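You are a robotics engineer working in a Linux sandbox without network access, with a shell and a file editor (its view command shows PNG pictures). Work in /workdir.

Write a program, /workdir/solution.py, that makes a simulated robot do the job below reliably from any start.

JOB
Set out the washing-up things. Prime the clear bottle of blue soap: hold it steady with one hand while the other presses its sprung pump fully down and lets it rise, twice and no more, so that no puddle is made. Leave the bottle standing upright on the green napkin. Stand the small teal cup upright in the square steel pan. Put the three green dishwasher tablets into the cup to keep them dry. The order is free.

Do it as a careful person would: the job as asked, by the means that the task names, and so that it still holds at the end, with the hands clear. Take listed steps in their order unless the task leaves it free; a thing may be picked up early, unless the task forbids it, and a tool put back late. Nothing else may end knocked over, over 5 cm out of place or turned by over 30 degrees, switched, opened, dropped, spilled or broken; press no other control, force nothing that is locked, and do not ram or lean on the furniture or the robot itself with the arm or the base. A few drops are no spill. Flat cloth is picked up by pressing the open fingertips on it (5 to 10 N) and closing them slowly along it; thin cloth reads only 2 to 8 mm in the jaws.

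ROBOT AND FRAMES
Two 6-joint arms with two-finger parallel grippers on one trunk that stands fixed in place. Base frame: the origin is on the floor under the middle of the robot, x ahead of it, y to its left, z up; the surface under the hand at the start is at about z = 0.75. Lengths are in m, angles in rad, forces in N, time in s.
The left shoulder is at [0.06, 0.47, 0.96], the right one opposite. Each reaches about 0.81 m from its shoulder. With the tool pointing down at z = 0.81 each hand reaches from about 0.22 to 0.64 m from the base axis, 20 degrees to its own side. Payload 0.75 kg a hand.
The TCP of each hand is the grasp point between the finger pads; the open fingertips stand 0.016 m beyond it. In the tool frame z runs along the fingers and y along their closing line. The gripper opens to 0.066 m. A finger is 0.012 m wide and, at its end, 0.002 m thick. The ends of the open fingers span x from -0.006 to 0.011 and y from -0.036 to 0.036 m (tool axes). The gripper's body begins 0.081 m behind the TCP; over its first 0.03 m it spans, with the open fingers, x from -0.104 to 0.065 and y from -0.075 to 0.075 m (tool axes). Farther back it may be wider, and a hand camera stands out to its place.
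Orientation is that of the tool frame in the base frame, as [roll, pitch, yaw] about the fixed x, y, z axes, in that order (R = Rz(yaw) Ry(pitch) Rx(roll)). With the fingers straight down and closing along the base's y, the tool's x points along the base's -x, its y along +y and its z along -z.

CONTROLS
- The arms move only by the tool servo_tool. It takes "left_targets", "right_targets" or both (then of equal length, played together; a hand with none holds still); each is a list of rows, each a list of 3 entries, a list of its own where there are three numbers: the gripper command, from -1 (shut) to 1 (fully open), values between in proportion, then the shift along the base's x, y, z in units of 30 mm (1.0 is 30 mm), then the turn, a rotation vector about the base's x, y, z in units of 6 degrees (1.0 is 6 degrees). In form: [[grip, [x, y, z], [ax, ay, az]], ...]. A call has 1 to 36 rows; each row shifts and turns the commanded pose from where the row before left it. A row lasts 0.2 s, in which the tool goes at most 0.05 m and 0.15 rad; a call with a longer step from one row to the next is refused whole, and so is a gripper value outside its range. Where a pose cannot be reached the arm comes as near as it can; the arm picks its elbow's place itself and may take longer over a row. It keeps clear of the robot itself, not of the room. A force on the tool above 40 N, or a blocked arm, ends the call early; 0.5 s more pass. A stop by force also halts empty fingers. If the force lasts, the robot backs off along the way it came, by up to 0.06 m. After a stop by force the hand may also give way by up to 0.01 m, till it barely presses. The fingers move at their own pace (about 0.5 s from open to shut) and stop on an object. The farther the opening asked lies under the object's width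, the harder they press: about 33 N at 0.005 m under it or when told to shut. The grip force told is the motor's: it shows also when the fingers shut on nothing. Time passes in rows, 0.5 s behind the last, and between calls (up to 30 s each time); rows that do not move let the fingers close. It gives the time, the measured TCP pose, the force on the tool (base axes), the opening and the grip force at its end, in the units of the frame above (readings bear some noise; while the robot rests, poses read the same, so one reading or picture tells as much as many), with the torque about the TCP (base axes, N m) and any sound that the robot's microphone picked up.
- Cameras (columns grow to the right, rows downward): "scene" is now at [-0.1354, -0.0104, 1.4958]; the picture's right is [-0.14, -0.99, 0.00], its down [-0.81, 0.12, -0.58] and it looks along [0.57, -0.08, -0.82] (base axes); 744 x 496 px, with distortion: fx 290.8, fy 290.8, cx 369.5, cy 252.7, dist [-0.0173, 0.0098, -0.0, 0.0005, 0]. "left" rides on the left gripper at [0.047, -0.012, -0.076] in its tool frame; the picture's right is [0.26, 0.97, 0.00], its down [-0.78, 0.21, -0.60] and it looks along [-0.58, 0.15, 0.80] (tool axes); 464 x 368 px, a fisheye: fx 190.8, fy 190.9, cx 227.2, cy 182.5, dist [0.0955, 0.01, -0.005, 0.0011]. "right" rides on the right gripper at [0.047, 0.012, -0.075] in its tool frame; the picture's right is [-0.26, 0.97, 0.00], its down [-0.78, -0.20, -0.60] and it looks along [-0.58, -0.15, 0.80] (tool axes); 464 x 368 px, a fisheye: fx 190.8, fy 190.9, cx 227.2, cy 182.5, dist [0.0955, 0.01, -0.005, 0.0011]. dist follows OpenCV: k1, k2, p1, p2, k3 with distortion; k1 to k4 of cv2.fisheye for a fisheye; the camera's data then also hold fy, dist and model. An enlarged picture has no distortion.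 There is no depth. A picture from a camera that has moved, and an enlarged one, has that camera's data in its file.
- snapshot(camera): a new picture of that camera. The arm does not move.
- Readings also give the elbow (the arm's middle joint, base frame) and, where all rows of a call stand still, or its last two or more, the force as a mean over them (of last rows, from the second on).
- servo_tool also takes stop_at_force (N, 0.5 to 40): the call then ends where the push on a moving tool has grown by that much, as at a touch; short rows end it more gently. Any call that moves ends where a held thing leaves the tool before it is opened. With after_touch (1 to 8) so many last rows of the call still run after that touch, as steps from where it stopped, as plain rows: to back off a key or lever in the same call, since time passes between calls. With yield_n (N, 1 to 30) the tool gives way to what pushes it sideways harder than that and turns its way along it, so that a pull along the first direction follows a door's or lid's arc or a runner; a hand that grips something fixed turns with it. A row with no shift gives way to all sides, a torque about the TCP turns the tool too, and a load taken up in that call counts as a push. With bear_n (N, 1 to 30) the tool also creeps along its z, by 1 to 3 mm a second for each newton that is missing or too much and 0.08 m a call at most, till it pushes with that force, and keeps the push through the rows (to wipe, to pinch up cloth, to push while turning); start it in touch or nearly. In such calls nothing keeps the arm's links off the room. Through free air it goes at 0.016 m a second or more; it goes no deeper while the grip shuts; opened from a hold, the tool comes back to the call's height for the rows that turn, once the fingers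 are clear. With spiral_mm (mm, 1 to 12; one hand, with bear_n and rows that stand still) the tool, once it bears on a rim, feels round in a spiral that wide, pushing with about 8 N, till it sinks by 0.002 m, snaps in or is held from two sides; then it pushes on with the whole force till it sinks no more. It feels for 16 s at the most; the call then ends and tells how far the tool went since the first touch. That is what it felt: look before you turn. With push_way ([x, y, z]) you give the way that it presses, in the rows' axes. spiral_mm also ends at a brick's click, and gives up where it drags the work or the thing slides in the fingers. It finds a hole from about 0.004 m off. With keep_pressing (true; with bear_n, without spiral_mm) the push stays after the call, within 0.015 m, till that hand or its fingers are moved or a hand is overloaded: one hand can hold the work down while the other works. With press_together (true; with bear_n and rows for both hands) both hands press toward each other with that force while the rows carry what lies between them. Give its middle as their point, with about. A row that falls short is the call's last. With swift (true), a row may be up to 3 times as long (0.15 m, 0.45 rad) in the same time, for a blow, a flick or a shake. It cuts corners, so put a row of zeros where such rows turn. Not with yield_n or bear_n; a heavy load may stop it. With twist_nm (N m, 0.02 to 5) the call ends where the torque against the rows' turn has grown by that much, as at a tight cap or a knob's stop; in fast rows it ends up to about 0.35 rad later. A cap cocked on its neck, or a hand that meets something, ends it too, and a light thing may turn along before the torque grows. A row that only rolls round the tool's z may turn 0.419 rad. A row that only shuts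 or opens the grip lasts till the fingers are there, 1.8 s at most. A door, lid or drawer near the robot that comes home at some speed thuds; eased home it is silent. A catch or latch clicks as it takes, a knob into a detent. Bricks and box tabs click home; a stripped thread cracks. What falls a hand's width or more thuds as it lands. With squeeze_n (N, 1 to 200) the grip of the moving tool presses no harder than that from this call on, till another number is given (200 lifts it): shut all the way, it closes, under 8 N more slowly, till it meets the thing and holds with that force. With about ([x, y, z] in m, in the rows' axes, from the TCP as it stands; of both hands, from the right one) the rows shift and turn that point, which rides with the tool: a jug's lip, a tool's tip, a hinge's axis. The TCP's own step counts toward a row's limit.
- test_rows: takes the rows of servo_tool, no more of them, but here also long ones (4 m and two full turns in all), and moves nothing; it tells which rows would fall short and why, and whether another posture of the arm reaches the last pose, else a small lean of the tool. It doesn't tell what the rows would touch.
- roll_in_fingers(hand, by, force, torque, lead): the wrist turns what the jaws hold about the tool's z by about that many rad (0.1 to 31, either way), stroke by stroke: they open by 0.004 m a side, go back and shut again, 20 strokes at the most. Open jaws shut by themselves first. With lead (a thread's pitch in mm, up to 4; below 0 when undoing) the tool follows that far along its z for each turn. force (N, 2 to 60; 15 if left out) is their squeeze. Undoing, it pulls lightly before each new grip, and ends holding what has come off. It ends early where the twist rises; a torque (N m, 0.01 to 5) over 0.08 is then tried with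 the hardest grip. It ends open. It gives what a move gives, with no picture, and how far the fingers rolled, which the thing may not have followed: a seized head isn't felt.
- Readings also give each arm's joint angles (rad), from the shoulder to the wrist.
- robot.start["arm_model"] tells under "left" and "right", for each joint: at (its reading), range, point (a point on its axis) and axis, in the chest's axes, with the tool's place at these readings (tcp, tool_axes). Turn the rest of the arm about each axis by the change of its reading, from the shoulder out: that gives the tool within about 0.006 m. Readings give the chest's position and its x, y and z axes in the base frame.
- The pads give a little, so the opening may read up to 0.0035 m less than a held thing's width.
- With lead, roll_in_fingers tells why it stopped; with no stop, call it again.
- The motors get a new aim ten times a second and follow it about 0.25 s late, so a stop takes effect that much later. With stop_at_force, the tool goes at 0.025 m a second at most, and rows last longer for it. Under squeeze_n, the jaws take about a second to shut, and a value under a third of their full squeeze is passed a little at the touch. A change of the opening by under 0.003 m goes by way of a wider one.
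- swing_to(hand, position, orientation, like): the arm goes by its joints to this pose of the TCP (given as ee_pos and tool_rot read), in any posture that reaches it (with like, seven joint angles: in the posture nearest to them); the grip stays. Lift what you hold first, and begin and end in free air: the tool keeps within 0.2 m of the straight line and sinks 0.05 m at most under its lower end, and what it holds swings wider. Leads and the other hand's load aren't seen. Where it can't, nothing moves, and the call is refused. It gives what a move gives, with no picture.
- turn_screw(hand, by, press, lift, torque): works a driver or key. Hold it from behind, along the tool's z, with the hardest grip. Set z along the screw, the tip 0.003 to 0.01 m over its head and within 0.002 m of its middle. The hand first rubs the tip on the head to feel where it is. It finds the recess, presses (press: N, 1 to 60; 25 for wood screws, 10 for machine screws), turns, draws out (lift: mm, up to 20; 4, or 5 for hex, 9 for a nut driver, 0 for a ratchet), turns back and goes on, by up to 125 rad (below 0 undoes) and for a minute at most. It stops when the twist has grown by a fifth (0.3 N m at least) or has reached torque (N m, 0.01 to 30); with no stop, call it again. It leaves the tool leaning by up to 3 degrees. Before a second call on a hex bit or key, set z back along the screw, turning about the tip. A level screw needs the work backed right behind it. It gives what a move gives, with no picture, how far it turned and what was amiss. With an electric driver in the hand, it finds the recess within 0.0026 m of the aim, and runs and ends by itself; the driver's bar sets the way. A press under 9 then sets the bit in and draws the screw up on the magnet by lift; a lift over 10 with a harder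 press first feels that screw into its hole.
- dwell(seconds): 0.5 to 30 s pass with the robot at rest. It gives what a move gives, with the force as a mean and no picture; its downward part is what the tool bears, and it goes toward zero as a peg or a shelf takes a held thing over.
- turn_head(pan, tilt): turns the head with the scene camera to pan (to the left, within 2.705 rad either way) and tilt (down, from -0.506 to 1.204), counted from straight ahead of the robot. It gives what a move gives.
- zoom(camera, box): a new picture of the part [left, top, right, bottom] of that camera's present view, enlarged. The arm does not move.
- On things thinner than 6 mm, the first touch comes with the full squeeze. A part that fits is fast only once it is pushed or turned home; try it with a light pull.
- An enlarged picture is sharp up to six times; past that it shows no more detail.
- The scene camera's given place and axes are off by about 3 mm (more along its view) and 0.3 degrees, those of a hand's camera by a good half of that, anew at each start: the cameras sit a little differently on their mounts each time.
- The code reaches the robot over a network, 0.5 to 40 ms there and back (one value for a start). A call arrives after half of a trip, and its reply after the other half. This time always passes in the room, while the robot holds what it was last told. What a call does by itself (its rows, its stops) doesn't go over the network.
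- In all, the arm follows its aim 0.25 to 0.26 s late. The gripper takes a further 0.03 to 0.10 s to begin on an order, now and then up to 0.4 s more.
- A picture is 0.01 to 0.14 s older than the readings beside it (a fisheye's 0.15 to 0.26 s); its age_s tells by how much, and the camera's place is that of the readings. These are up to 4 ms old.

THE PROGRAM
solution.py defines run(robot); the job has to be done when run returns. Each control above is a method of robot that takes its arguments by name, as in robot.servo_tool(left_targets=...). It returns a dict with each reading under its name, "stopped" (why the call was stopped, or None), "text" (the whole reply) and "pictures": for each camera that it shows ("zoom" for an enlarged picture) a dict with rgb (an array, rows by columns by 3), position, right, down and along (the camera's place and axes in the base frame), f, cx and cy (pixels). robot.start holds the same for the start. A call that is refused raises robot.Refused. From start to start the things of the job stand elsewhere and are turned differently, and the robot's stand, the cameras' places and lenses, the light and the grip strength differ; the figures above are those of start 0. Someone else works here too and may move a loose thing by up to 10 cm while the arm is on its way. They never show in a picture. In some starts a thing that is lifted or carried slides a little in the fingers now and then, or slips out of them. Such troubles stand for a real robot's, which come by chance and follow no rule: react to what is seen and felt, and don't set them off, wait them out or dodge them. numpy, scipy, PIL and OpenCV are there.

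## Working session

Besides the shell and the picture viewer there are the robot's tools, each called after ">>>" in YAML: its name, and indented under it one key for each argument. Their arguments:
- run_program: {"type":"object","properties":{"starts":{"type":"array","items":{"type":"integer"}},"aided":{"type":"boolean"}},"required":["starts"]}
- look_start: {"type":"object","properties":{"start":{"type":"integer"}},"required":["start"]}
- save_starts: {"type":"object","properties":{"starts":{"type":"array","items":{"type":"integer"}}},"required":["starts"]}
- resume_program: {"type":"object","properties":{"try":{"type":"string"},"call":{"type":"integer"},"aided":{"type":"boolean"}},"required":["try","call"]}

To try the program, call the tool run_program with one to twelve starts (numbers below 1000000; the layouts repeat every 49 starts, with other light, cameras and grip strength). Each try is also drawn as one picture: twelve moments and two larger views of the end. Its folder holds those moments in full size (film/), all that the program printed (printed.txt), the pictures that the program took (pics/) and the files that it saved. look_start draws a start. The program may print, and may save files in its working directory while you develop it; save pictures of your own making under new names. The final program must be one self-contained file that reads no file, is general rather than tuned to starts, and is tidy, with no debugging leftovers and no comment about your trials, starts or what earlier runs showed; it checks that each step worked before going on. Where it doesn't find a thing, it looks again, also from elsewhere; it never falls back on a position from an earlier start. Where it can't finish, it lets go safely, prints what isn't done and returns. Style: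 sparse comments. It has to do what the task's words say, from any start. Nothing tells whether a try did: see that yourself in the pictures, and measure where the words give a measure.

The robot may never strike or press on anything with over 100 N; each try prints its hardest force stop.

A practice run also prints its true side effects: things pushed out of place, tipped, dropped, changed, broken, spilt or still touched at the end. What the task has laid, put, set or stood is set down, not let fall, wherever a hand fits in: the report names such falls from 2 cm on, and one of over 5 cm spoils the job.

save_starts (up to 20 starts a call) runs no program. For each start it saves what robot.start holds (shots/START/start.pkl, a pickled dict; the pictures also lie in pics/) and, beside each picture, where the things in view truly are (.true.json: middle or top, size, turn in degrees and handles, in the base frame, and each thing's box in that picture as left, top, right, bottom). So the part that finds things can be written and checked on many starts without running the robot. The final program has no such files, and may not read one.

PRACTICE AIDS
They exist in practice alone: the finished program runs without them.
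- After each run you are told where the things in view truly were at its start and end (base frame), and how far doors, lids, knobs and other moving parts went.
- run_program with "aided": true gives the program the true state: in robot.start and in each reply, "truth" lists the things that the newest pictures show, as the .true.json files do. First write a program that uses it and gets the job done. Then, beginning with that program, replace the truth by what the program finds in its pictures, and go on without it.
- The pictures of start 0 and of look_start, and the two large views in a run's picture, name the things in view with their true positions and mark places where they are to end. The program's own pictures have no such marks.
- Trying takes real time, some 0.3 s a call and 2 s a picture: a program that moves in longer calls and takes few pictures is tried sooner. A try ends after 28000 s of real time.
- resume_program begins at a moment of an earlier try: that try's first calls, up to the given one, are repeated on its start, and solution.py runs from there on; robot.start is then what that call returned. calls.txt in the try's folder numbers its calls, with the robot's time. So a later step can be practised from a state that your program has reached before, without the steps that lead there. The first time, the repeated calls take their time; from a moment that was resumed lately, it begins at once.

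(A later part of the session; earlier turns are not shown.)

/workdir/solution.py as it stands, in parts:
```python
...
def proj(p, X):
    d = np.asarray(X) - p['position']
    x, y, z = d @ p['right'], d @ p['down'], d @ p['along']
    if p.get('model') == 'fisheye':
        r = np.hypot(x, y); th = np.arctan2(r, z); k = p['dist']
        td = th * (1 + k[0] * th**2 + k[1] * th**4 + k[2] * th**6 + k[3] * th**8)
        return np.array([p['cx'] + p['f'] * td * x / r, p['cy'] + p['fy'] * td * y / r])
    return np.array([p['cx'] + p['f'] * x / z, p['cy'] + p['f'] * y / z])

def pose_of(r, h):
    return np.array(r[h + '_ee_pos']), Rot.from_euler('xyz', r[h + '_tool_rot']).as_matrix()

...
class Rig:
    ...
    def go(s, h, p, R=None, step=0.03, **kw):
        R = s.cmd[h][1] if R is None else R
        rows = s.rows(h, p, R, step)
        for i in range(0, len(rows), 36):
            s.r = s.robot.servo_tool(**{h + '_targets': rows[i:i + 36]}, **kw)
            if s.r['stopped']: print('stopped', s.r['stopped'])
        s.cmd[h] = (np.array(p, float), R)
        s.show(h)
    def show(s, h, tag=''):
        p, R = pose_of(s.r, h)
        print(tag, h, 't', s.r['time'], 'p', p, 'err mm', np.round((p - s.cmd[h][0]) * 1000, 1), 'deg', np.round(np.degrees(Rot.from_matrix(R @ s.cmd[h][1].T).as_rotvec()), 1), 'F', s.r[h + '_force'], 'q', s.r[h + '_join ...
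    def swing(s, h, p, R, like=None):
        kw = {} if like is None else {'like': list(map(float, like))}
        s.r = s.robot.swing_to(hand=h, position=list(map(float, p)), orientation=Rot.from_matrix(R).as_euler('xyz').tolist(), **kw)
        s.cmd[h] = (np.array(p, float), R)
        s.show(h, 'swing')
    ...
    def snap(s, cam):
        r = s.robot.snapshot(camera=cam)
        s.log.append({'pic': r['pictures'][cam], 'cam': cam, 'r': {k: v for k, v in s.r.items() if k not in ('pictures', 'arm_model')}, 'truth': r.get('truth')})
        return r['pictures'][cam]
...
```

View /workdir/dev/v.png

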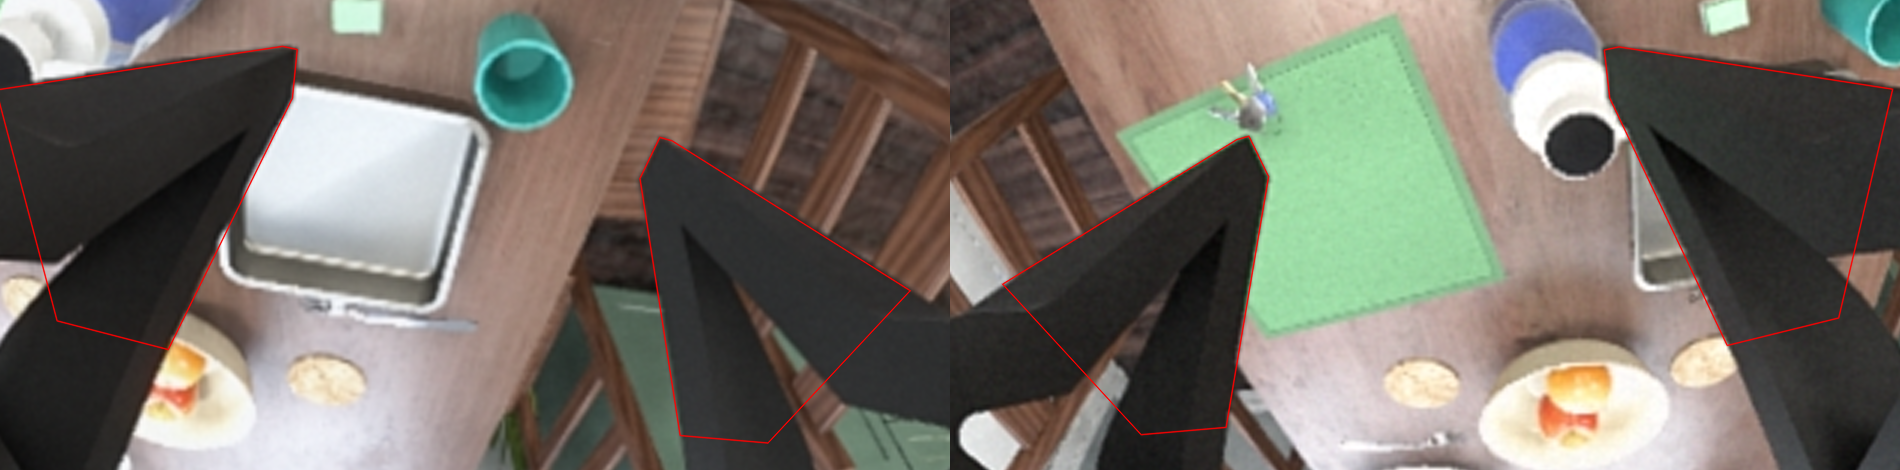

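```bash
cd /workdir; mkdir -p src; cat > src/a_core.py <<'E'
"""Prime the soap bottle, stand it on the napkin, put the tablets in the cup and the cup in the pan."""
from collections import namedtuple

import cv2
import numpy as np
from scipy.ndimage import map_coordinates
from scipy.spatial.transform import Rotation

TABLE = 0.75
UP = np.array([0.0, 0.0, 1.0])
DEG = np.pi / 180


class Trouble(Exception):
    """A step did not work out; the caller looks again and retries."""


def norm(v):
    return float(np.linalg.norm(v))


def wrap(angle, period=2 * np.pi):
    return (angle + period / 2) % period - period / 2


def level(azimuth):
    return np.array([np.cos(azimuth), np.sin(azimuth), 0.0])


def bearing(v):
    return float(np.arctan2(v[1], v[0]))


def at_height(p, z):
    return np.array([p[0], p[1], z])


def turn(vector):
    return Rotation.from_rotvec(vector).as_matrix()


def turn_of(R):
    return Rotation.from_matrix(R).as_rotvec()


def about(axis, angle):
    c, s = np.cos(angle), np.sin(angle)
    i, j = (axis + 1) % 3, (axis + 2) % 3
    R = np.eye(3)
    R[i, i], R[i, j], R[j, i], R[j, j] = c, -s, s, c
    return R


# ---------------------------------------------------------------- arms

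SHOULDER = {"left": np.array([0.06, 0.47, 0.96]), "right": np.array([0.06, -0.47, 0.96])}
MIRROR = {"left": -1, "right": 1}
UPPER_ARM, FOREARM, HAND, ELBOW_BEND = 0.3059, 0.3, 0.1998, 0.1974
JOINT_LOW = np.array([-3.05, -1.81, 0.04, -3.05, -1.83, -3.05])
JOINT_HIGH = np.array([3.05, 1.22, 3.10, 3.05, 2.19, 3.05])
FRICTION_LAG = np.array([0.0035, 0.019, 0.010, 0.006, 0.006, 0.006])
LEVEL_TOOL = np.array([[0.0, 0.0, 1.0], [0.0, 1.0, 0.0], [-1.0, 0.0, 0.0]])
OPEN = 0.066
TIP = np.array([0.004, 0.0, 0.0155])


def tool(azimuth, pitch, roll=0.0):
    """Fingers along the azimuth, pitched down from level; with roll pi the camera is on top."""
    return about(2, azimuth) @ about(1, pitch) @ LEVEL_TOOL @ about(2, roll)


def forward(side, q):
    s = MIRROR[side]
    upper, fore = q[1] + ELBOW_BEND, q[1] + q[2]
    waist = about(2, s * q[0])
    wrist = waist @ [UPPER_ARM * np.sin(upper) + FOREARM * np.sin(fore), 0,
                     UPPER_ARM * np.cos(upper) + FOREARM * np.cos(fore)]
    R = waist @ about(1, fore - np.pi / 2) @ about(0, s * q[3]) @ about(1, q[4]) @ about(0, s * q[5]) @ LEVEL_TOOL
    return SHOULDER[side] + wrist + HAND * R[:, 2], R


def stretch(side, p, R):
    return norm(p - HAND * R[:, 2] - SHOULDER[side])


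def inverse(side, p, R, bend):
    """Joint angles for a tool pose, with the wrist bent down (+1) or up (-1)."""
    s = MIRROR[side]
    w = p - HAND * R[:, 2] - SHOULDER[side]
    span = min(norm(w), UPPER_ARM + FOREARM - 1e-4)
    slope = np.arctan2(np.hypot(w[0], w[1]), w[2])
    upper = slope - np.arccos((UPPER_ARM ** 2 + span ** 2 - FOREARM ** 2) / (2 * UPPER_ARM * span))
    fore = slope + np.arccos((FOREARM ** 2 + span ** 2 - UPPER_ARM ** 2) / (2 * FOREARM * span))
    M = (about(2, bearing(w)) @ about(1, fore - np.pi / 2)).T @ R @ LEVEL_TOOL.T
    return np.array([s * bearing(w), upper - ELBOW_BEND, fore - upper + ELBOW_BEND,
                     s * np.arctan2(bend * M[1, 0], -bend * M[2, 0]), bend * np.arccos(np.clip(M[0, 0], -1, 1)),
                     s * np.arctan2(bend * M[0, 1], bend * M[0, 2])])


def finger(width, sign, start, end):
    """Corners of the part of a finger between two distances from its tip, in tool axes."""
    return np.array([[x, sign * (width / 2 + y), TIP[2] - d] for d in (start, end)
                     for x in (-0.0006 - 0.36 * d, 0.0089 + 0.205 * d) for y in (0.09 * d, 0.0025 + 0.4 * d)])


class Arm:
    def __init__(self, rig, side):
        self.rig, self.side = rig, side
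        self.lag = np.zeros(6)
        self.opening = OPEN
        self.mount = np.zeros(3)

    def read(self, name):
        return np.array(self.rig.now[f"{self.side}_{name}"], float)

    @property
    def p(self):
        return self.read("ee_pos")

    @property
    def R(self):
        return Rotation.from_euler("xyz", self.read("tool_rot")).as_matrix()

    @property
    def q(self):
        return np.delete(self.read("joint angles"), 2)

    @property
    def width(self):
        return float(self.read("grip_width"))

    def send(self, rows, **options):
        return self.rig.call("servo_tool", **{self.side + "_targets": rows}, **options)

    def row(self, shift=(0, 0, 0), spin=(0, 0, 0)):
        grip = float(np.clip(2 * self.opening / OPEN - 1, -1, 1))
        return [grip, [float(v) / 0.03 for v in shift], [float(v) / (6 * DEG) for v in spin]]

    def move(self, p, R=None, step=0.024, **options):
        """Go in a straight line, leading each joint by its friction lag. Gives the reason of a stop."""
        p0, R0 = self.p, self.R
        spin = np.zeros(3) if R is None else turn_of(R @ R0.T)
        bend = 1 if self.q[4] > 0 else -1
        count = int(np.ceil(max(norm(p - p0) / step, norm(spin) / 0.1, 1)))
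        q = inverse(self.side, p0, R0, bend)
        aim = forward(self.side, q + self.lag)
        rows = []
        for t in np.arange(1, count + 1) / count:
            q, before = inverse(self.side, p0 + t * (p - p0), turn(t * spin) @ R0, bend), q
            change = wrap(q - before)
            self.lag = np.where(np.abs(change) > 0.001 / count, np.sign(change) * FRICTION_LAG, self.lag)
            aim, last = forward(self.side, q + self.lag), aim
            shift, twist = aim[0] - last[0], turn_of(aim[1] @ last[1].T)
            parts = int(np.ceil(max(norm(shift) / 0.045, norm(twist) / 0.14, 1)))
            rows += [self.row(shift / parts, twist / parts)] * parts
        for i in range(0, len(rows), 36):
            stopped = self.send(rows[i:i + 36], **options)["stopped"]
            if stopped:
                return stopped
        return None

    def go(self, p, R=None, step=0.024, within=None):
        """A move through free air, repeated until the reading is close enough."""
        R = self.R if R is None else R
        for _ in range(3):
            stopped = self.move(p, R, step)
            if stopped:
                raise Trouble(f"the {self.side} arm was stopped: {stopped}")
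            if within is None or norm(self.p - p) < within:
                return

    def swing(self, p, R, bend):
        like = np.insert(inverse(self.side, p, R, bend), 2, 0)
        before = self.q
        self.rig.call("swing_to", hand=self.side, position=p.tolist(), like=like.tolist(),
                      orientation=Rotation.from_matrix(R).as_euler("xyz").tolist())
        self.lag = np.sign(self.q - before) * FRICTION_LAG

    def jaws(self, opening, **options):
        self.opening = opening
        self.send([self.row()], **options)
        return self.width

    def look(self, target, radius):
        """An enlarged picture of a ball round the target, with the fingers masked out."""
        view = self.rig.zoom(self.side, self.camera(), target, radius)
        view.position = view.position - self.R @ self.mount
        for sign in (-1, 1):
            view.hide(finger(self.width, sign, 0, 0.06) @ self.R.T + self.p)
        return view

    def camera(self):
        start = self.rig.start
        view = View(start["pictures"][self.side])
        R = self.R @ Rotation.from_euler("xyz", start[self.side + "_tool_rot"]).as_matrix().T
        view.position = self.p + R @ (view.position - start[self.side + "_ee_pos"])
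        view.axes = R @ view.axes
        return view

    def find_mount(self):
        """The camera sits a little off its given place; the fingertips in its picture show how far."""
        view = self.rig.zoom(self.side, self.camera(), self.p + self.R @ TIP, 0.055)

        def shape(x):
            return [Part((finger(self.width, sign, *span) + x) @ self.R.T + self.p, feature, hiders)
                    for span, feature, pair in (((0, 0.045), "black", ([2], [3])), ((0.044, 0.05), None, ([], [])))
                    for sign, hiders in zip((1, -1), pair)]

        x, quality = fit(view, shape, np.zeros(3), [0.002] * 3, (14, 8, 4, 2))
        if quality > 0.5 and norm(x) < 0.007:
            self.mount = x


class Rig:
    def __init__(self, robot):
        self.robot = robot
        self.start = robot.start
        self.now = dict(robot.start)
        self.scene = View(robot.start["pictures"]["scene"])
        self.left, self.right = Arm(self, "left"), Arm(self, "right")

    def call(self, name, **arguments):
        try:
            reply = getattr(self.robot, name)(**arguments)
        except self.robot.Refused as refusal:
            raise Trouble(f"{name} was refused: {refusal}") from None
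        self.now.update(reply)
        return reply

    def zoom(self, name, camera, target, radius):
        ball = np.vstack([np.eye(3), -np.eye(3)]) @ camera.axes.T * radius + target
        return self.enlarge(name, camera, ball[[0, 1, 3, 4]])

    def enlarge(self, name, camera, points):
        uv = camera.project(points)
        low = np.clip(uv.min(0), 0, camera.size - 40)
        high = np.clip(uv.max(0), low + 30, camera.size - 1)
        return View(self.call("zoom", camera=name, box=[int(v) for v in (*low, *high)])["pictures"]["zoom"])


# ---------------------------------------------------------------- pictures

Part = namedtuple("Part", "points feature hiders", defaults=(None, ()))


class View:
    def __init__(self, picture):
        self.rgb = np.asarray(picture["rgb"], np.float32)
        self.size = np.array(self.rgb.shape[1::-1])
        self.position = np.array(picture["position"], float)
        u, _, v = np.linalg.svd(np.column_stack([picture[k] for k in ("right", "down", "along")]))
        self.axes = u @ v
        self.f = np.array([picture["f"], picture.get("fy", picture["f"])])
        self.centre = np.array([picture["cx"], picture["cy"]])
        self.model, self.dist = picture.get("model"), picture.get("dist")
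        self.hidden = np.zeros(self.rgb.shape[:2], np.uint8)
        self.features = {}

    def project(self, points):
        x, y, z = ((np.atleast_2d(points) - self.position) @ self.axes).T
        if self.model == "fisheye":
            r = np.hypot(x, y) + 1e-12
            angle = np.arctan2(r, z)
            scale = angle * np.polyval([*self.dist[::-1], 1], angle ** 2) / r
        else:
            scale = 1 / np.maximum(z, 0.005)
            if self.model:
                scale = scale * np.polyval([self.dist[1], self.dist[0], 1], (x * x + y * y) * scale ** 2)
        return np.column_stack([x * scale, y * scale]) * self.f + self.centre

    def on_plane(self, uv, z):
        """Where pixels of an enlarged picture meet the level plane at z."""
        uv = np.atleast_2d(uv)
        rays = np.column_stack([(uv - self.centre) / self.f, np.ones(len(uv))]) @ self.axes.T
        return self.position + rays * ((z - self.position[2]) / rays[:, 2:])

    def pixels(self, length, at):
        return length * self.f[0] / max((at - self.position) @ self.axes[:, 2], 0.02)

    def hide(self, points):
        hull = cv2.convexHull(np.round(self.project(points)).astype(np.int32))
        cv2.fillConvexPoly(self.hidden, hull, 1)
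        cv2.polylines(self.hidden, [hull], True, 1, 9)

    def shows(self, uv):
        x, y = np.clip(np.round(uv).astype(int), 0, self.size - 1).T
        return (uv > 3).all(1) & (uv < self.size - 4).all(1) & (self.hidden[y, x] == 0)

    def feature(self, name):
        if name not in self.features:
            self.features[name] = cv2.GaussianBlur(colour(self.rgb, name), (0, 0), 0.8)
        return self.features[name]


def colour(rgb, name):
    """How much each pixel looks like the named surface."""
    r, g, b = np.moveaxis(rgb, -1, 0)
    total = r + g + b + 30
    if name == "white":
        return 0.5 * np.log(np.minimum(np.minimum(r, g), b) + 40)
    if name == "black":
        return -0.5 * np.log(np.maximum(np.maximum(r, g), b) + 40)
    if name == "blue":
        return 2 * (b - np.maximum(r, g)) / total
    if name == "teal":
        return np.minimum((g + b - 2 * r) / total, 0.25)
    if name == "green":
        return 2 * (2 * g - r - b) / total
    if name == "tablet":
        return np.minimum(2 * (2 * g - r - b) / total, 0.3) + 0.3 * np.log(g + 40)
    raise ValueError(name)


def sample(image, uv):
    return map_coordinates(image, [uv[..., 1], uv[..., 0]], order=1, mode="nearest")


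def outline(view, parts, index, gap):
    """Evenly spaced visible points on a convex part's outline: corner pairs, shares, pixels and normals."""
    uv = view.project(parts[index].points)
    a = cv2.convexHull(uv.astype(np.float32), returnPoints=False).ravel()
    b = np.roll(a, -1)
    side = uv[b] - uv[a]
    length = np.hypot(*side.T) + 1e-9
    end = np.cumsum(length)
    along = np.arange(gap / 2, end[-1], max(gap, end[-1] / 400))
    k = np.searchsorted(end, along)
    share = (1 - (end[k] - along) / length[k])[:, None]
    pixel = uv[a[k]] + share * side[k]
    normal = side[k][:, ::-1] * [1, -1] / length[k, None]
    normal *= np.sign(np.sum((pixel - uv[a].mean(0)) * normal))
    keep = view.shows(pixel)
    for hider in parts[index].hiders:
        hull = cv2.convexHull(view.project(parts[hider].points).astype(np.float32))
        keep &= np.array([cv2.pointPolygonTest(hull, tuple(map(float, p)), True) < -3 for p in pixel], bool)
    return a[k][keep], b[k][keep], share[keep], pixel[keep], normal[keep]


def edges(image, pixel, normal, reach):
    """How far along each normal the image steps down most, and whether it clearly does."""
    offset = np.arange(-reach - 1.5, reach + 1.6, 0.5)
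    line = pixel[:, None] + offset[:, None] * normal[:, None]
    aside = (normal[:, ::-1] * [1.5, -1.5])[:, None]
    profile = (sample(image, line) + sample(image, line + aside) + sample(image, line - aside)) / 3
    drop, offset = profile[:, :-4] - profile[:, 4:], offset[2:-2]
    peak = (drop[:, 1:-1] >= drop[:, :-2]) & (drop[:, 1:-1] > drop[:, 2:])
    score = np.where(peak, drop[:, 1:-1], 0) * np.exp(-0.5 * (offset[1:-1] / reach) ** 2)
    rows, k = np.arange(len(pixel)), score.argmax(1) + 1
    before, here, after = drop[rows, k - 1], drop[rows, k], drop[rows, k + 1]
    distance = offset[k] + 0.25 * (before - after) / np.minimum(before - 2 * here + after, -1e-9)
    return distance, (score.max(1) > 0) & (here > 0.03)


def fit(view, shape, x0, sigma, reaches=(10, 6, 3, 2), gap=4):
    """Fit the outlines of shape(x) to the picture. Gives x and the share of the outline that was found."""
    x0, sigma = np.array(x0, float), np.array(sigma, float)
    x = x0.copy()
    for reach in reaches:
        parts, found, total = shape(x), [], 0
        for i, part in enumerate(parts):
            if part.feature:
                a, b, share, pixel, normal = outline(view, parts, i, gap)
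                total += len(a)
                if len(a):
                    distance, ok = edges(view.feature(part.feature), pixel, normal, reach)
                    found.append((i, a[ok], b[ok], share[ok], normal[ok], (pixel + distance[:, None] * normal)[ok]))
        if sum(len(f[1]) for f in found) < 8:
            return x, 0.0

        def misfit(y):
            now = shape(y)
            return np.concatenate([
                np.sum((view.project(now[i].points[a] * (1 - share) + now[i].points[b] * share) - edge) * normal, 1)
                for i, a, b, share, normal, edge in found])

        for _ in range(4):
            r = misfit(x)
            J = np.column_stack([(misfit(x + 0.01 * e) - r) / 0.01 for e in np.diag(sigma)])
            weight = 1 / (1 + (r / max(0.7, reach / 4)) ** 2) / 9
            H = J.T @ (J * weight[:, None]) + np.eye(len(x))
            x = x - sigma * np.linalg.solve(H, J.T @ (weight * r) + (x - x0) / sigma)
    return x, float(np.sum(np.abs(misfit(x)) < 1.5) / total)


def search(view, parts, reach, depths=(1,)):
    """The shift of the parts, up to reach across the view, that lays their outlines best on the picture."""
    middle = parts[0].points.mean(0)
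    span = int(min(view.pixels(reach, middle), 150)) // 2 * 2 + 2
    shifts = np.arange(-span, span + 1, 2)
    nearness = 1 - 0.15 * (shifts[:, None] ** 2 + shifts ** 2) / span ** 2
    slopes = {name: [np.pad(g * (view.hidden == 0), span) for g in np.gradient(cv2.GaussianBlur(view.feature(name), (0, 0), 2))]
              for name in {part.feature for part in parts} - {None}}
    best = (-1, np.zeros(3))
    for depth in depths:
        away = (middle - view.position) * (depth - 1)
        moved = [part._replace(points=part.points + away) for part in parts]
        score, count = np.zeros(nearness.shape), 10
        for i, part in enumerate(moved):
            if part.feature:
                pixel, normal = outline(view, moved, i, 6)[3:]
                for (x, y), (nx, ny) in zip(np.round(pixel).astype(int), normal):
                    gy, gx = (g[y:y + 2 * span + 1:2, x:x + 2 * span + 1:2] for g in slopes[part.feature])
                    score += np.clip(-(gx * nx + gy * ny) - 0.5 * np.abs(gx * ny - gy * nx), 0, 0.02)
                count += len(pixel)
        score *= nearness / count
        if score.max() > best[0]:
            row, column = np.unravel_index(score.argmax(), score.shape)
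            across = view.axes[:, :2] @ shifts[[column, row]] / view.pixels(1, middle + away)
            best = (score.max(), away + across)
    return best[1]


def locate(view, shape, x0, sigma, reach, depths=(0.9, 0.95, 1, 1.05, 1.1)):
    x = np.array(x0, float)
    x[:3] += search(view, shape(x), reach, depths)
    return fit(view, shape, x, sigma)


# ---------------------------------------------------------------- the things
# A pose is [x, y, z, lean about x, lean about y, yaw] of the collar's middle, the cup's rim or a tablet's top.

COLLAR_Z, PUMP_TOP, STROKE = 0.144, 0.0495, 0.013
CUP_HEIGHT, CUP_RADIUS, CUP_BORE = 0.075, 0.0317, 0.0285
TABLET = np.array([0.036, 0.026, 0.016])
PAN_HALF, PAN_HEIGHT = 0.1, 0.045


def ring(radius, z):
    angle = np.arange(40) * np.pi / 20
    return np.column_stack([radius * np.cos(angle), radius * np.sin(angle), np.full(40, z)])


def drum(radius, low, high):
    return np.vstack([ring(radius, low), ring(radius, high)])


def rounded(a, b, radius, z):
    angle = ((np.arange(4)[:, None] + np.linspace(0, 1, 5)) * np.pi / 2).ravel()
    corner = np.repeat([[1, 1], [-1, 1], [-1, -1], [1, -1]], 5, 0) * [a - radius, b - radius]
    return np.column_stack([corner + radius * np.column_stack([np.cos(angle), np.sin(angle)]), np.full(20, z)])


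def lean(x):
    return turn([x[3], x[4], 0])


def placed(parts, x):
    R = lean(x) @ about(2, x[5])
    return [part._replace(points=part.points @ R.T + x[:3]) for part in parts]


def pose(p, yaw=0.0):
    return np.array([*p, 0, 0, yaw], float)


NOZZLE = np.vstack([ring(0.0055, 0.02), ring(0.0045, 0.061)])[:, [2, 0, 1]] + [0, 0, 0.038]
BOTTLE_PARTS = [Part(drum(0.031, -0.008, 0.009), "white", [1, 4, 6]),
                Part(drum(0.021, 0.031, 0.0475), "white", [0, 2, 4, 6]),
                Part(drum(0.0186, 0.0478, 0.0488), "black"),
                Part(drum(0.0367, -0.1405, -0.0805), "blue", [0, 1, 6]),
                Part(drum(0.011, 0.009, 0.031)),
                Part(ring(0.031, 0.009), "white", [1, 4, 6]),
                Part(NOZZLE)]
CUP_PARTS = [Part(np.vstack([ring(CUP_RADIUS - 0.001, 0), ring(CUP_RADIUS, -0.002),
                             ring(0.0278, -0.072), ring(0.026, -CUP_HEIGHT)]), "teal")]
TABLET_PARTS = [Part(np.vstack([rounded(0.0165, 0.0115, 0.002, 0), rounded(0.018, 0.0129, 0.003, -0.0025),
                                rounded(0.018, 0.0129, 0.003, -0.007)]), "tablet")]


def bottle_shape(x):
    """A seventh number is how far the pump is down."""
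    down = x[6] * UP if len(x) > 6 else 0
    return placed([part._replace(points=part.points - down) if i in (1, 2, 6) else part
                   for i, part in enumerate(BOTTLE_PARTS)], x)


def cup_shape(x):
    return placed(CUP_PARTS, x)


def tablet_shape(x):
    return placed(TABLET_PARTS, x)
E
cat > dev/dbg.py <<'E'


# ---- dev only
import pickle as _pk
np.set_printoptions(precision=1, suppress=True, linewidth=200)
_N = [0]
def shot(view, parts, name):
    im = np.ascontiguousarray(view.rgb[:, :, ::-1]).astype(np.uint8)
    for part in parts:
        hull = cv2.convexHull(view.project(part.points).astype(np.float32))[:, 0]
        cv2.polylines(im, [np.round(hull * 16).astype(np.int32)], True, (0, 0, 255) if part.feature else (0, 255, 255), 1, cv2.LINE_AA, 4)
    _N[0] += 1
    cv2.imwrite(f'd{_N[0]:03d}_{name}.jpg', im)
def truth(rig, name):
    return [t for t in rig.now.get('truth', []) if t['name'] == name]
def mm(v): return np.round(np.asarray(v) * 1000, 1)
E
cat > dev/e5.py <<'E'
def run(robot):
    rig = Rig(robot); L, Rr = rig.left, rig.right
    t = truth(rig, 'hand soap bottle')[0]
    B = pose(at_height(t['centre'], TABLE + COLLAR_Z), t['yaw'] * DEG - np.pi / 2)
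    Rr.go(np.array([0.30, -0.3, 1.1]), tool(0.6, np.pi / 2))
    L.go(np.array([0.28, 0.40, 1.1]), tool(-0.3, np.pi / 2))
    Rr.find_mount(); L.find_mount(); print('mount', mm(Rr.mount), mm(L.mount))
    az = bearing(B[:3] - SHOULDER['right']) + 20 * DEG
    R = tool(az, 12 * DEG, np.pi); u = level(az)
    Rr.swing(B[:3] - 0.16 * u + 0.13 * UP, R, -1)
    x = B.copy(); Rw = R
    for d, dz in ((0.11, 0.05), (0.06, 0.0), (0.04, 0.0), (0.04, 0.0)):
        goal = x[:3] - d * u + dz * UP - Rw @ [0.002, 0, 0]
        Rr.go(goal, Rw, within=0.002)
        print('go err', mm(Rr.p - goal), turn_of(Rr.R @ Rw.T) / DEG)
        v = Rr.look(x[:3] - 0.02 * UP, 0.085)
        x, q = locate(v, bottle_shape, x, [.01, .01, .01, .07, .07, 1e-4], 0.025)
        Rw = lean(x) @ R
        print('bottle', mm(x[:3] - B[:3]), x[3:5] / DEG, q); shot(v, bottle_shape(x), 'b')
    goal = x[:3] - Rw @ [0.002, 0, 0.0]
    print(Rr.move(goal, Rw, step=0.01), mm(Rr.p - goal))
    def held(tag, x):
        v = Rr.look(Rr.p + 0.01 * UP, 0.07)
        x, q = fit(v, bottle_shape, x, [.01, .01, .01, .07, .07, 1e-4, 0.01], (20, 10, 6, 3, 2))
        print(tag, 'in tool', mm((x[:3] - Rr.p) @ Rr.R), x[3:5] / DEG, 'pump', mm(x[6]), q, truth(rig, 'hand soap bottle'), [t['now'] for t in truth(rig, 'hand soap pump')]); shot(v, bottle_shape(x), tag)
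        return x
    x = held('pre', np.r_[x, 0])
    print('w', Rr.jaws(0.0), rig.now['right_gripper_force'])
    x = held('shut', x)
    # press
    L.jaws(0.0)
    az = bearing(B[:3] - SHOULDER['left']); R = tool(az, 62 * DEG)
    y = B.copy()
    for dz in (0.07, 0.03, 0.012):
        goal = y[:3] + (PUMP_TOP + dz) * UP - R @ TIP
        L.go(goal, R, within=0.002)
        v = L.look(y[:3] + 0.02 * UP, 0.07)
        y, q = locate(v, bottle_shape, y, [.01, .01, .01, .07, .07, 1e-4], 0.025)
        print('left sees', mm(y[:3] - B[:3]), y[3:5] / DEG, q); shot(v, bottle_shape(y), 'l')
    top = y[:3] + PUMP_TOP * UP - R @ TIP
    L.move(top + 0.004 * UP, R)
    for i in range(12):
        r = L.send([L.row([0, 0, -0.003])])
        print(i, mm(L.p - top), L.read('force'), Rr.read('force'), r['stopped'], [t['now'] for t in truth(rig, 'hand soap pump')])
        if i in (4, 11): x = held('press', x)
    L.send([L.row([0, 0, 0.01])] * 7)
    print(mm(L.p - top), L.read('force'))
    x = held('up', x)
    rig.call('snapshot', camera='scene')
E
cat src/a_core.py dev/dbg.py dev/e5.py > solution.py
```

```text
(no output)
```

>>> run_program:
  starts: [0]
  aided: true

```text
start 0: the program ran to its end; ended at 40 s after 48 calls; force stops 0; side effects: hand soap tipped; picture: runs/009_start0/film.png
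truly, at the start (base frame, m): hand soap bottle middle [0.389, -0.027, 0.828], turned 178.0 degrees; hand soap pump middle [0.389, -0.023, 0.928], slid to -0.0 (shut 0.0, open 0.013); green napkin middle [0.52, -0.26, 0.75], its own corners [[0.647, -0.091, 0.75], [0.35, -0.133, 0.75], [0.392, -0.43, 0.75], [0.689, -0.388, 0.75]], 100% lying open; brush cup middle [0.4, 0.25, 0.788], turned 180.0 degrees; cakepan top [0.55, 0.14, 0.754], turned 180.0 degrees; dishwasher tablet middle [0.396, 0.129, 0.758], turned -81.0 degrees; dishwasher tablet middle [0.312, 0.131, 0.758], turned -93.0 degrees; dishwasher tablet middle [0.299, 0.016, 0.758], turned -5.0 degrees; cake pan middle [0.55, 0.14, 0.772], turned 180.0 degrees; bunch of keys middle [0.4, -0.28, 0.754], turned -150.0 degrees
truly, at the end (base frame, m): hand soap bottle middle [0.237, 0.123, 0.789], turned -2.0 degrees; hand soap pump middle [0.237, 0.223, 0.789], slid to -0.0 (shut 0.0, open 0.013); green napkin middle [0.52, -0.26, 0.75], its own corners [[0.647, -0.091, 0.75], [0.35, -0.133, 0.75], [0.392, -0.43, 0.75], [0.689, -0.388, 0.75]], 100% lying open; brush cup middle [0.401, 0.271, 0.788], turned -173.0 degrees; cakepan top [0.551, 0.14, 0.754], turned 180.0 degrees; dishwasher tablet middle [0.434, 0.19, 0.758], turned -100.0 degrees; dishwasher tablet middle [0.096, 0.144, 0.054], turned -127.0 degrees; dishwasher tablet middle [0.299, 0.016, 0.758], turned -5.0 degrees; cake pan middle [0.551, 0.14, 0.772], turned 180.0 degrees; bunch of keys middle [0.4, -0.28, 0.754], turned -150.0 degrees; fork middle [0.71, 0.2, 0.756], turned 180.0 degrees; orange middle [0.784, -0.029, 0.793], turned -180.0 degrees; fruit bowl middle [0.82, -0.04, 0.788], turned 180.0 degrees
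truly, parts that move: hand soap pump slides from 0 (shut) to 13 (open) mm: -0 at the start, -0 to -0 on the way, -0 at the end
-0.2 -1.4  0.2] [ 0.1 -0.1 -0.3]
bottle [-8.8 -0.1  7.2] [1.8 0.8] 0.7564402810304449
go err [ 0.8 -1.  -0.3] [ 0.   0.  -0.2]
bottle [-5.7  5.4  2.7] [1.4 1.1] 0.7351485148514851
go err [-1.1  0.4 -0.1] [ 0.1 -0.3  0.7]
bottle [-7.5  1.5  4.3] [1.3 1.1] 0.6990950226244343
None [ 1.9 -0.3  0.3]
pre in tool [ 8.9 -1.1 -1.2] [3.7 0.3] pump 6.9 0.2598684210526316 [{'name': 'hand soap bottle', 'centre': [0.397, -0.007, 0.836], 'size': [0.078, 0.078, 0.157], 'yaw': 176.0, 'tilt': 15, 'foot_top_z': [0.747, 0.924]}] [-0.0]
w 0.0 25.8
shut in tool [14.9 -5.3 -3.2] [6.5 4.2] pump 10.1 0.2557077625570776 [{'name': 'hand soap bottle', 'centre': [0.328, 0.123, 0.789], 'size': [0.078, 0.078, 0.157], 'yaw': 0.0, 'tilt': 90, 'foot_top_z': [0.734, 0.844]}] [-0.0]
left sees [ -6.2 -15.   13.9] [-0.  -0.8] 0.03800475059382423
left sees [  0.6 -34.1  25.4] [0.7 0.1] 0.09287925696594428
left sees [-13.6 -40.2  39.2] [0.9 1.4] 0.13793103448275862
0 [ 1.9 -2.9  5.8] [ 14.3 -24.7   5.8] [-3.1 -2.7  2.8] None [-0.0]
1 [ 2.2 -3.2  4.4] [ 14.  -24.1   5.9] [-2.2 -2.9  3.8] None [-0.0]
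2 [ 1.3 -2.7 -1.9] [ 15.6 -25.6   5.2] [-2.4 -2.9  3.8] None [-0.0]
3 [ 1.3 -3.  -3.4] [ 14.7 -24.5   4.8] [-2.3 -3.2  2.8] None [-0.0]
4 [ 0.9 -2.6 -8.1] [ 15.  -24.8   3.9] [-3.8 -1.6  3.9] None [-0.0]
press in tool [17.7 -3.5 -4.5] [7.  0.5] pump 12.3 0.2544642857142857 [{'name': 'hand soap bottle', 'centre': [0.237, 0.123, 0.789], 'size': [0.078, 0.078, 0.157], 'yaw': -2.0, 'tilt': 90, 'foot_top_z': [0.747, 0.831]}] [-0.0]
5 [  1.1  -2.4 -10.4] [ 14.3 -24.5   4.7] [-2.  -3.3  4.5] None [-0.0]
6 [  0.9  -2.5 -13.4] [ 15.  -25.3   4.1] [-3.1 -2.3  2.7] None [-0.0]
7 [  1.1  -3.  -14.7] [ 13.5 -23.6   4.6] [-1.5 -2.3  2.2] None [-0.0]
8 [  0.9  -2.9 -17.7] [ 13.1 -20.6   3.5] [-1.5 -1.   3.4] None [-0.0]
9 [  0.9  -2.8 -20.3] [ 13.1 -22.2   2.8] [-1.9 -2.7  2.6] None [-0.0]
10 [  0.8  -2.9 -23. ] [ 13.4 -21.6   3.4] [-1.4 -2.4  2.6] None [-0.0]
11 [  0.7  -2.2 -26.7] [ 13.3 -22.7   2.9] [-1.4 -2.   2.2] None [-0.0]
press in tool [18.3 -3.6 -3.4] [ 7.4 -0.6] pump 12.7 0.26785714285714285 [{'name': 'hand soap bottle', 'centre': [0.237, 0.123, 0.789], 'size': [0.078, 0.078, 0.157], 'yaw': -2.0, 'tilt': 90, 'foot_top_z': [0.747, 0.831]}] [-0.0]
[ 0.6 -1.  60.8] [-13.6  23.  -10.6]
up in tool [18.7 -3.2 -3.8] [ 7.3 -1. ] pump 13.0 0.27555555555555555 [{'name': 'hand soap bottle', 'centre': [0.237, 0.123, 0.789], 'size': [0.078, 0.078, 0.157], 'yaw': -2.0, 'tilt': 90, 'foot_top_z': [0.747, 0.831]}] [-0.0]
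```

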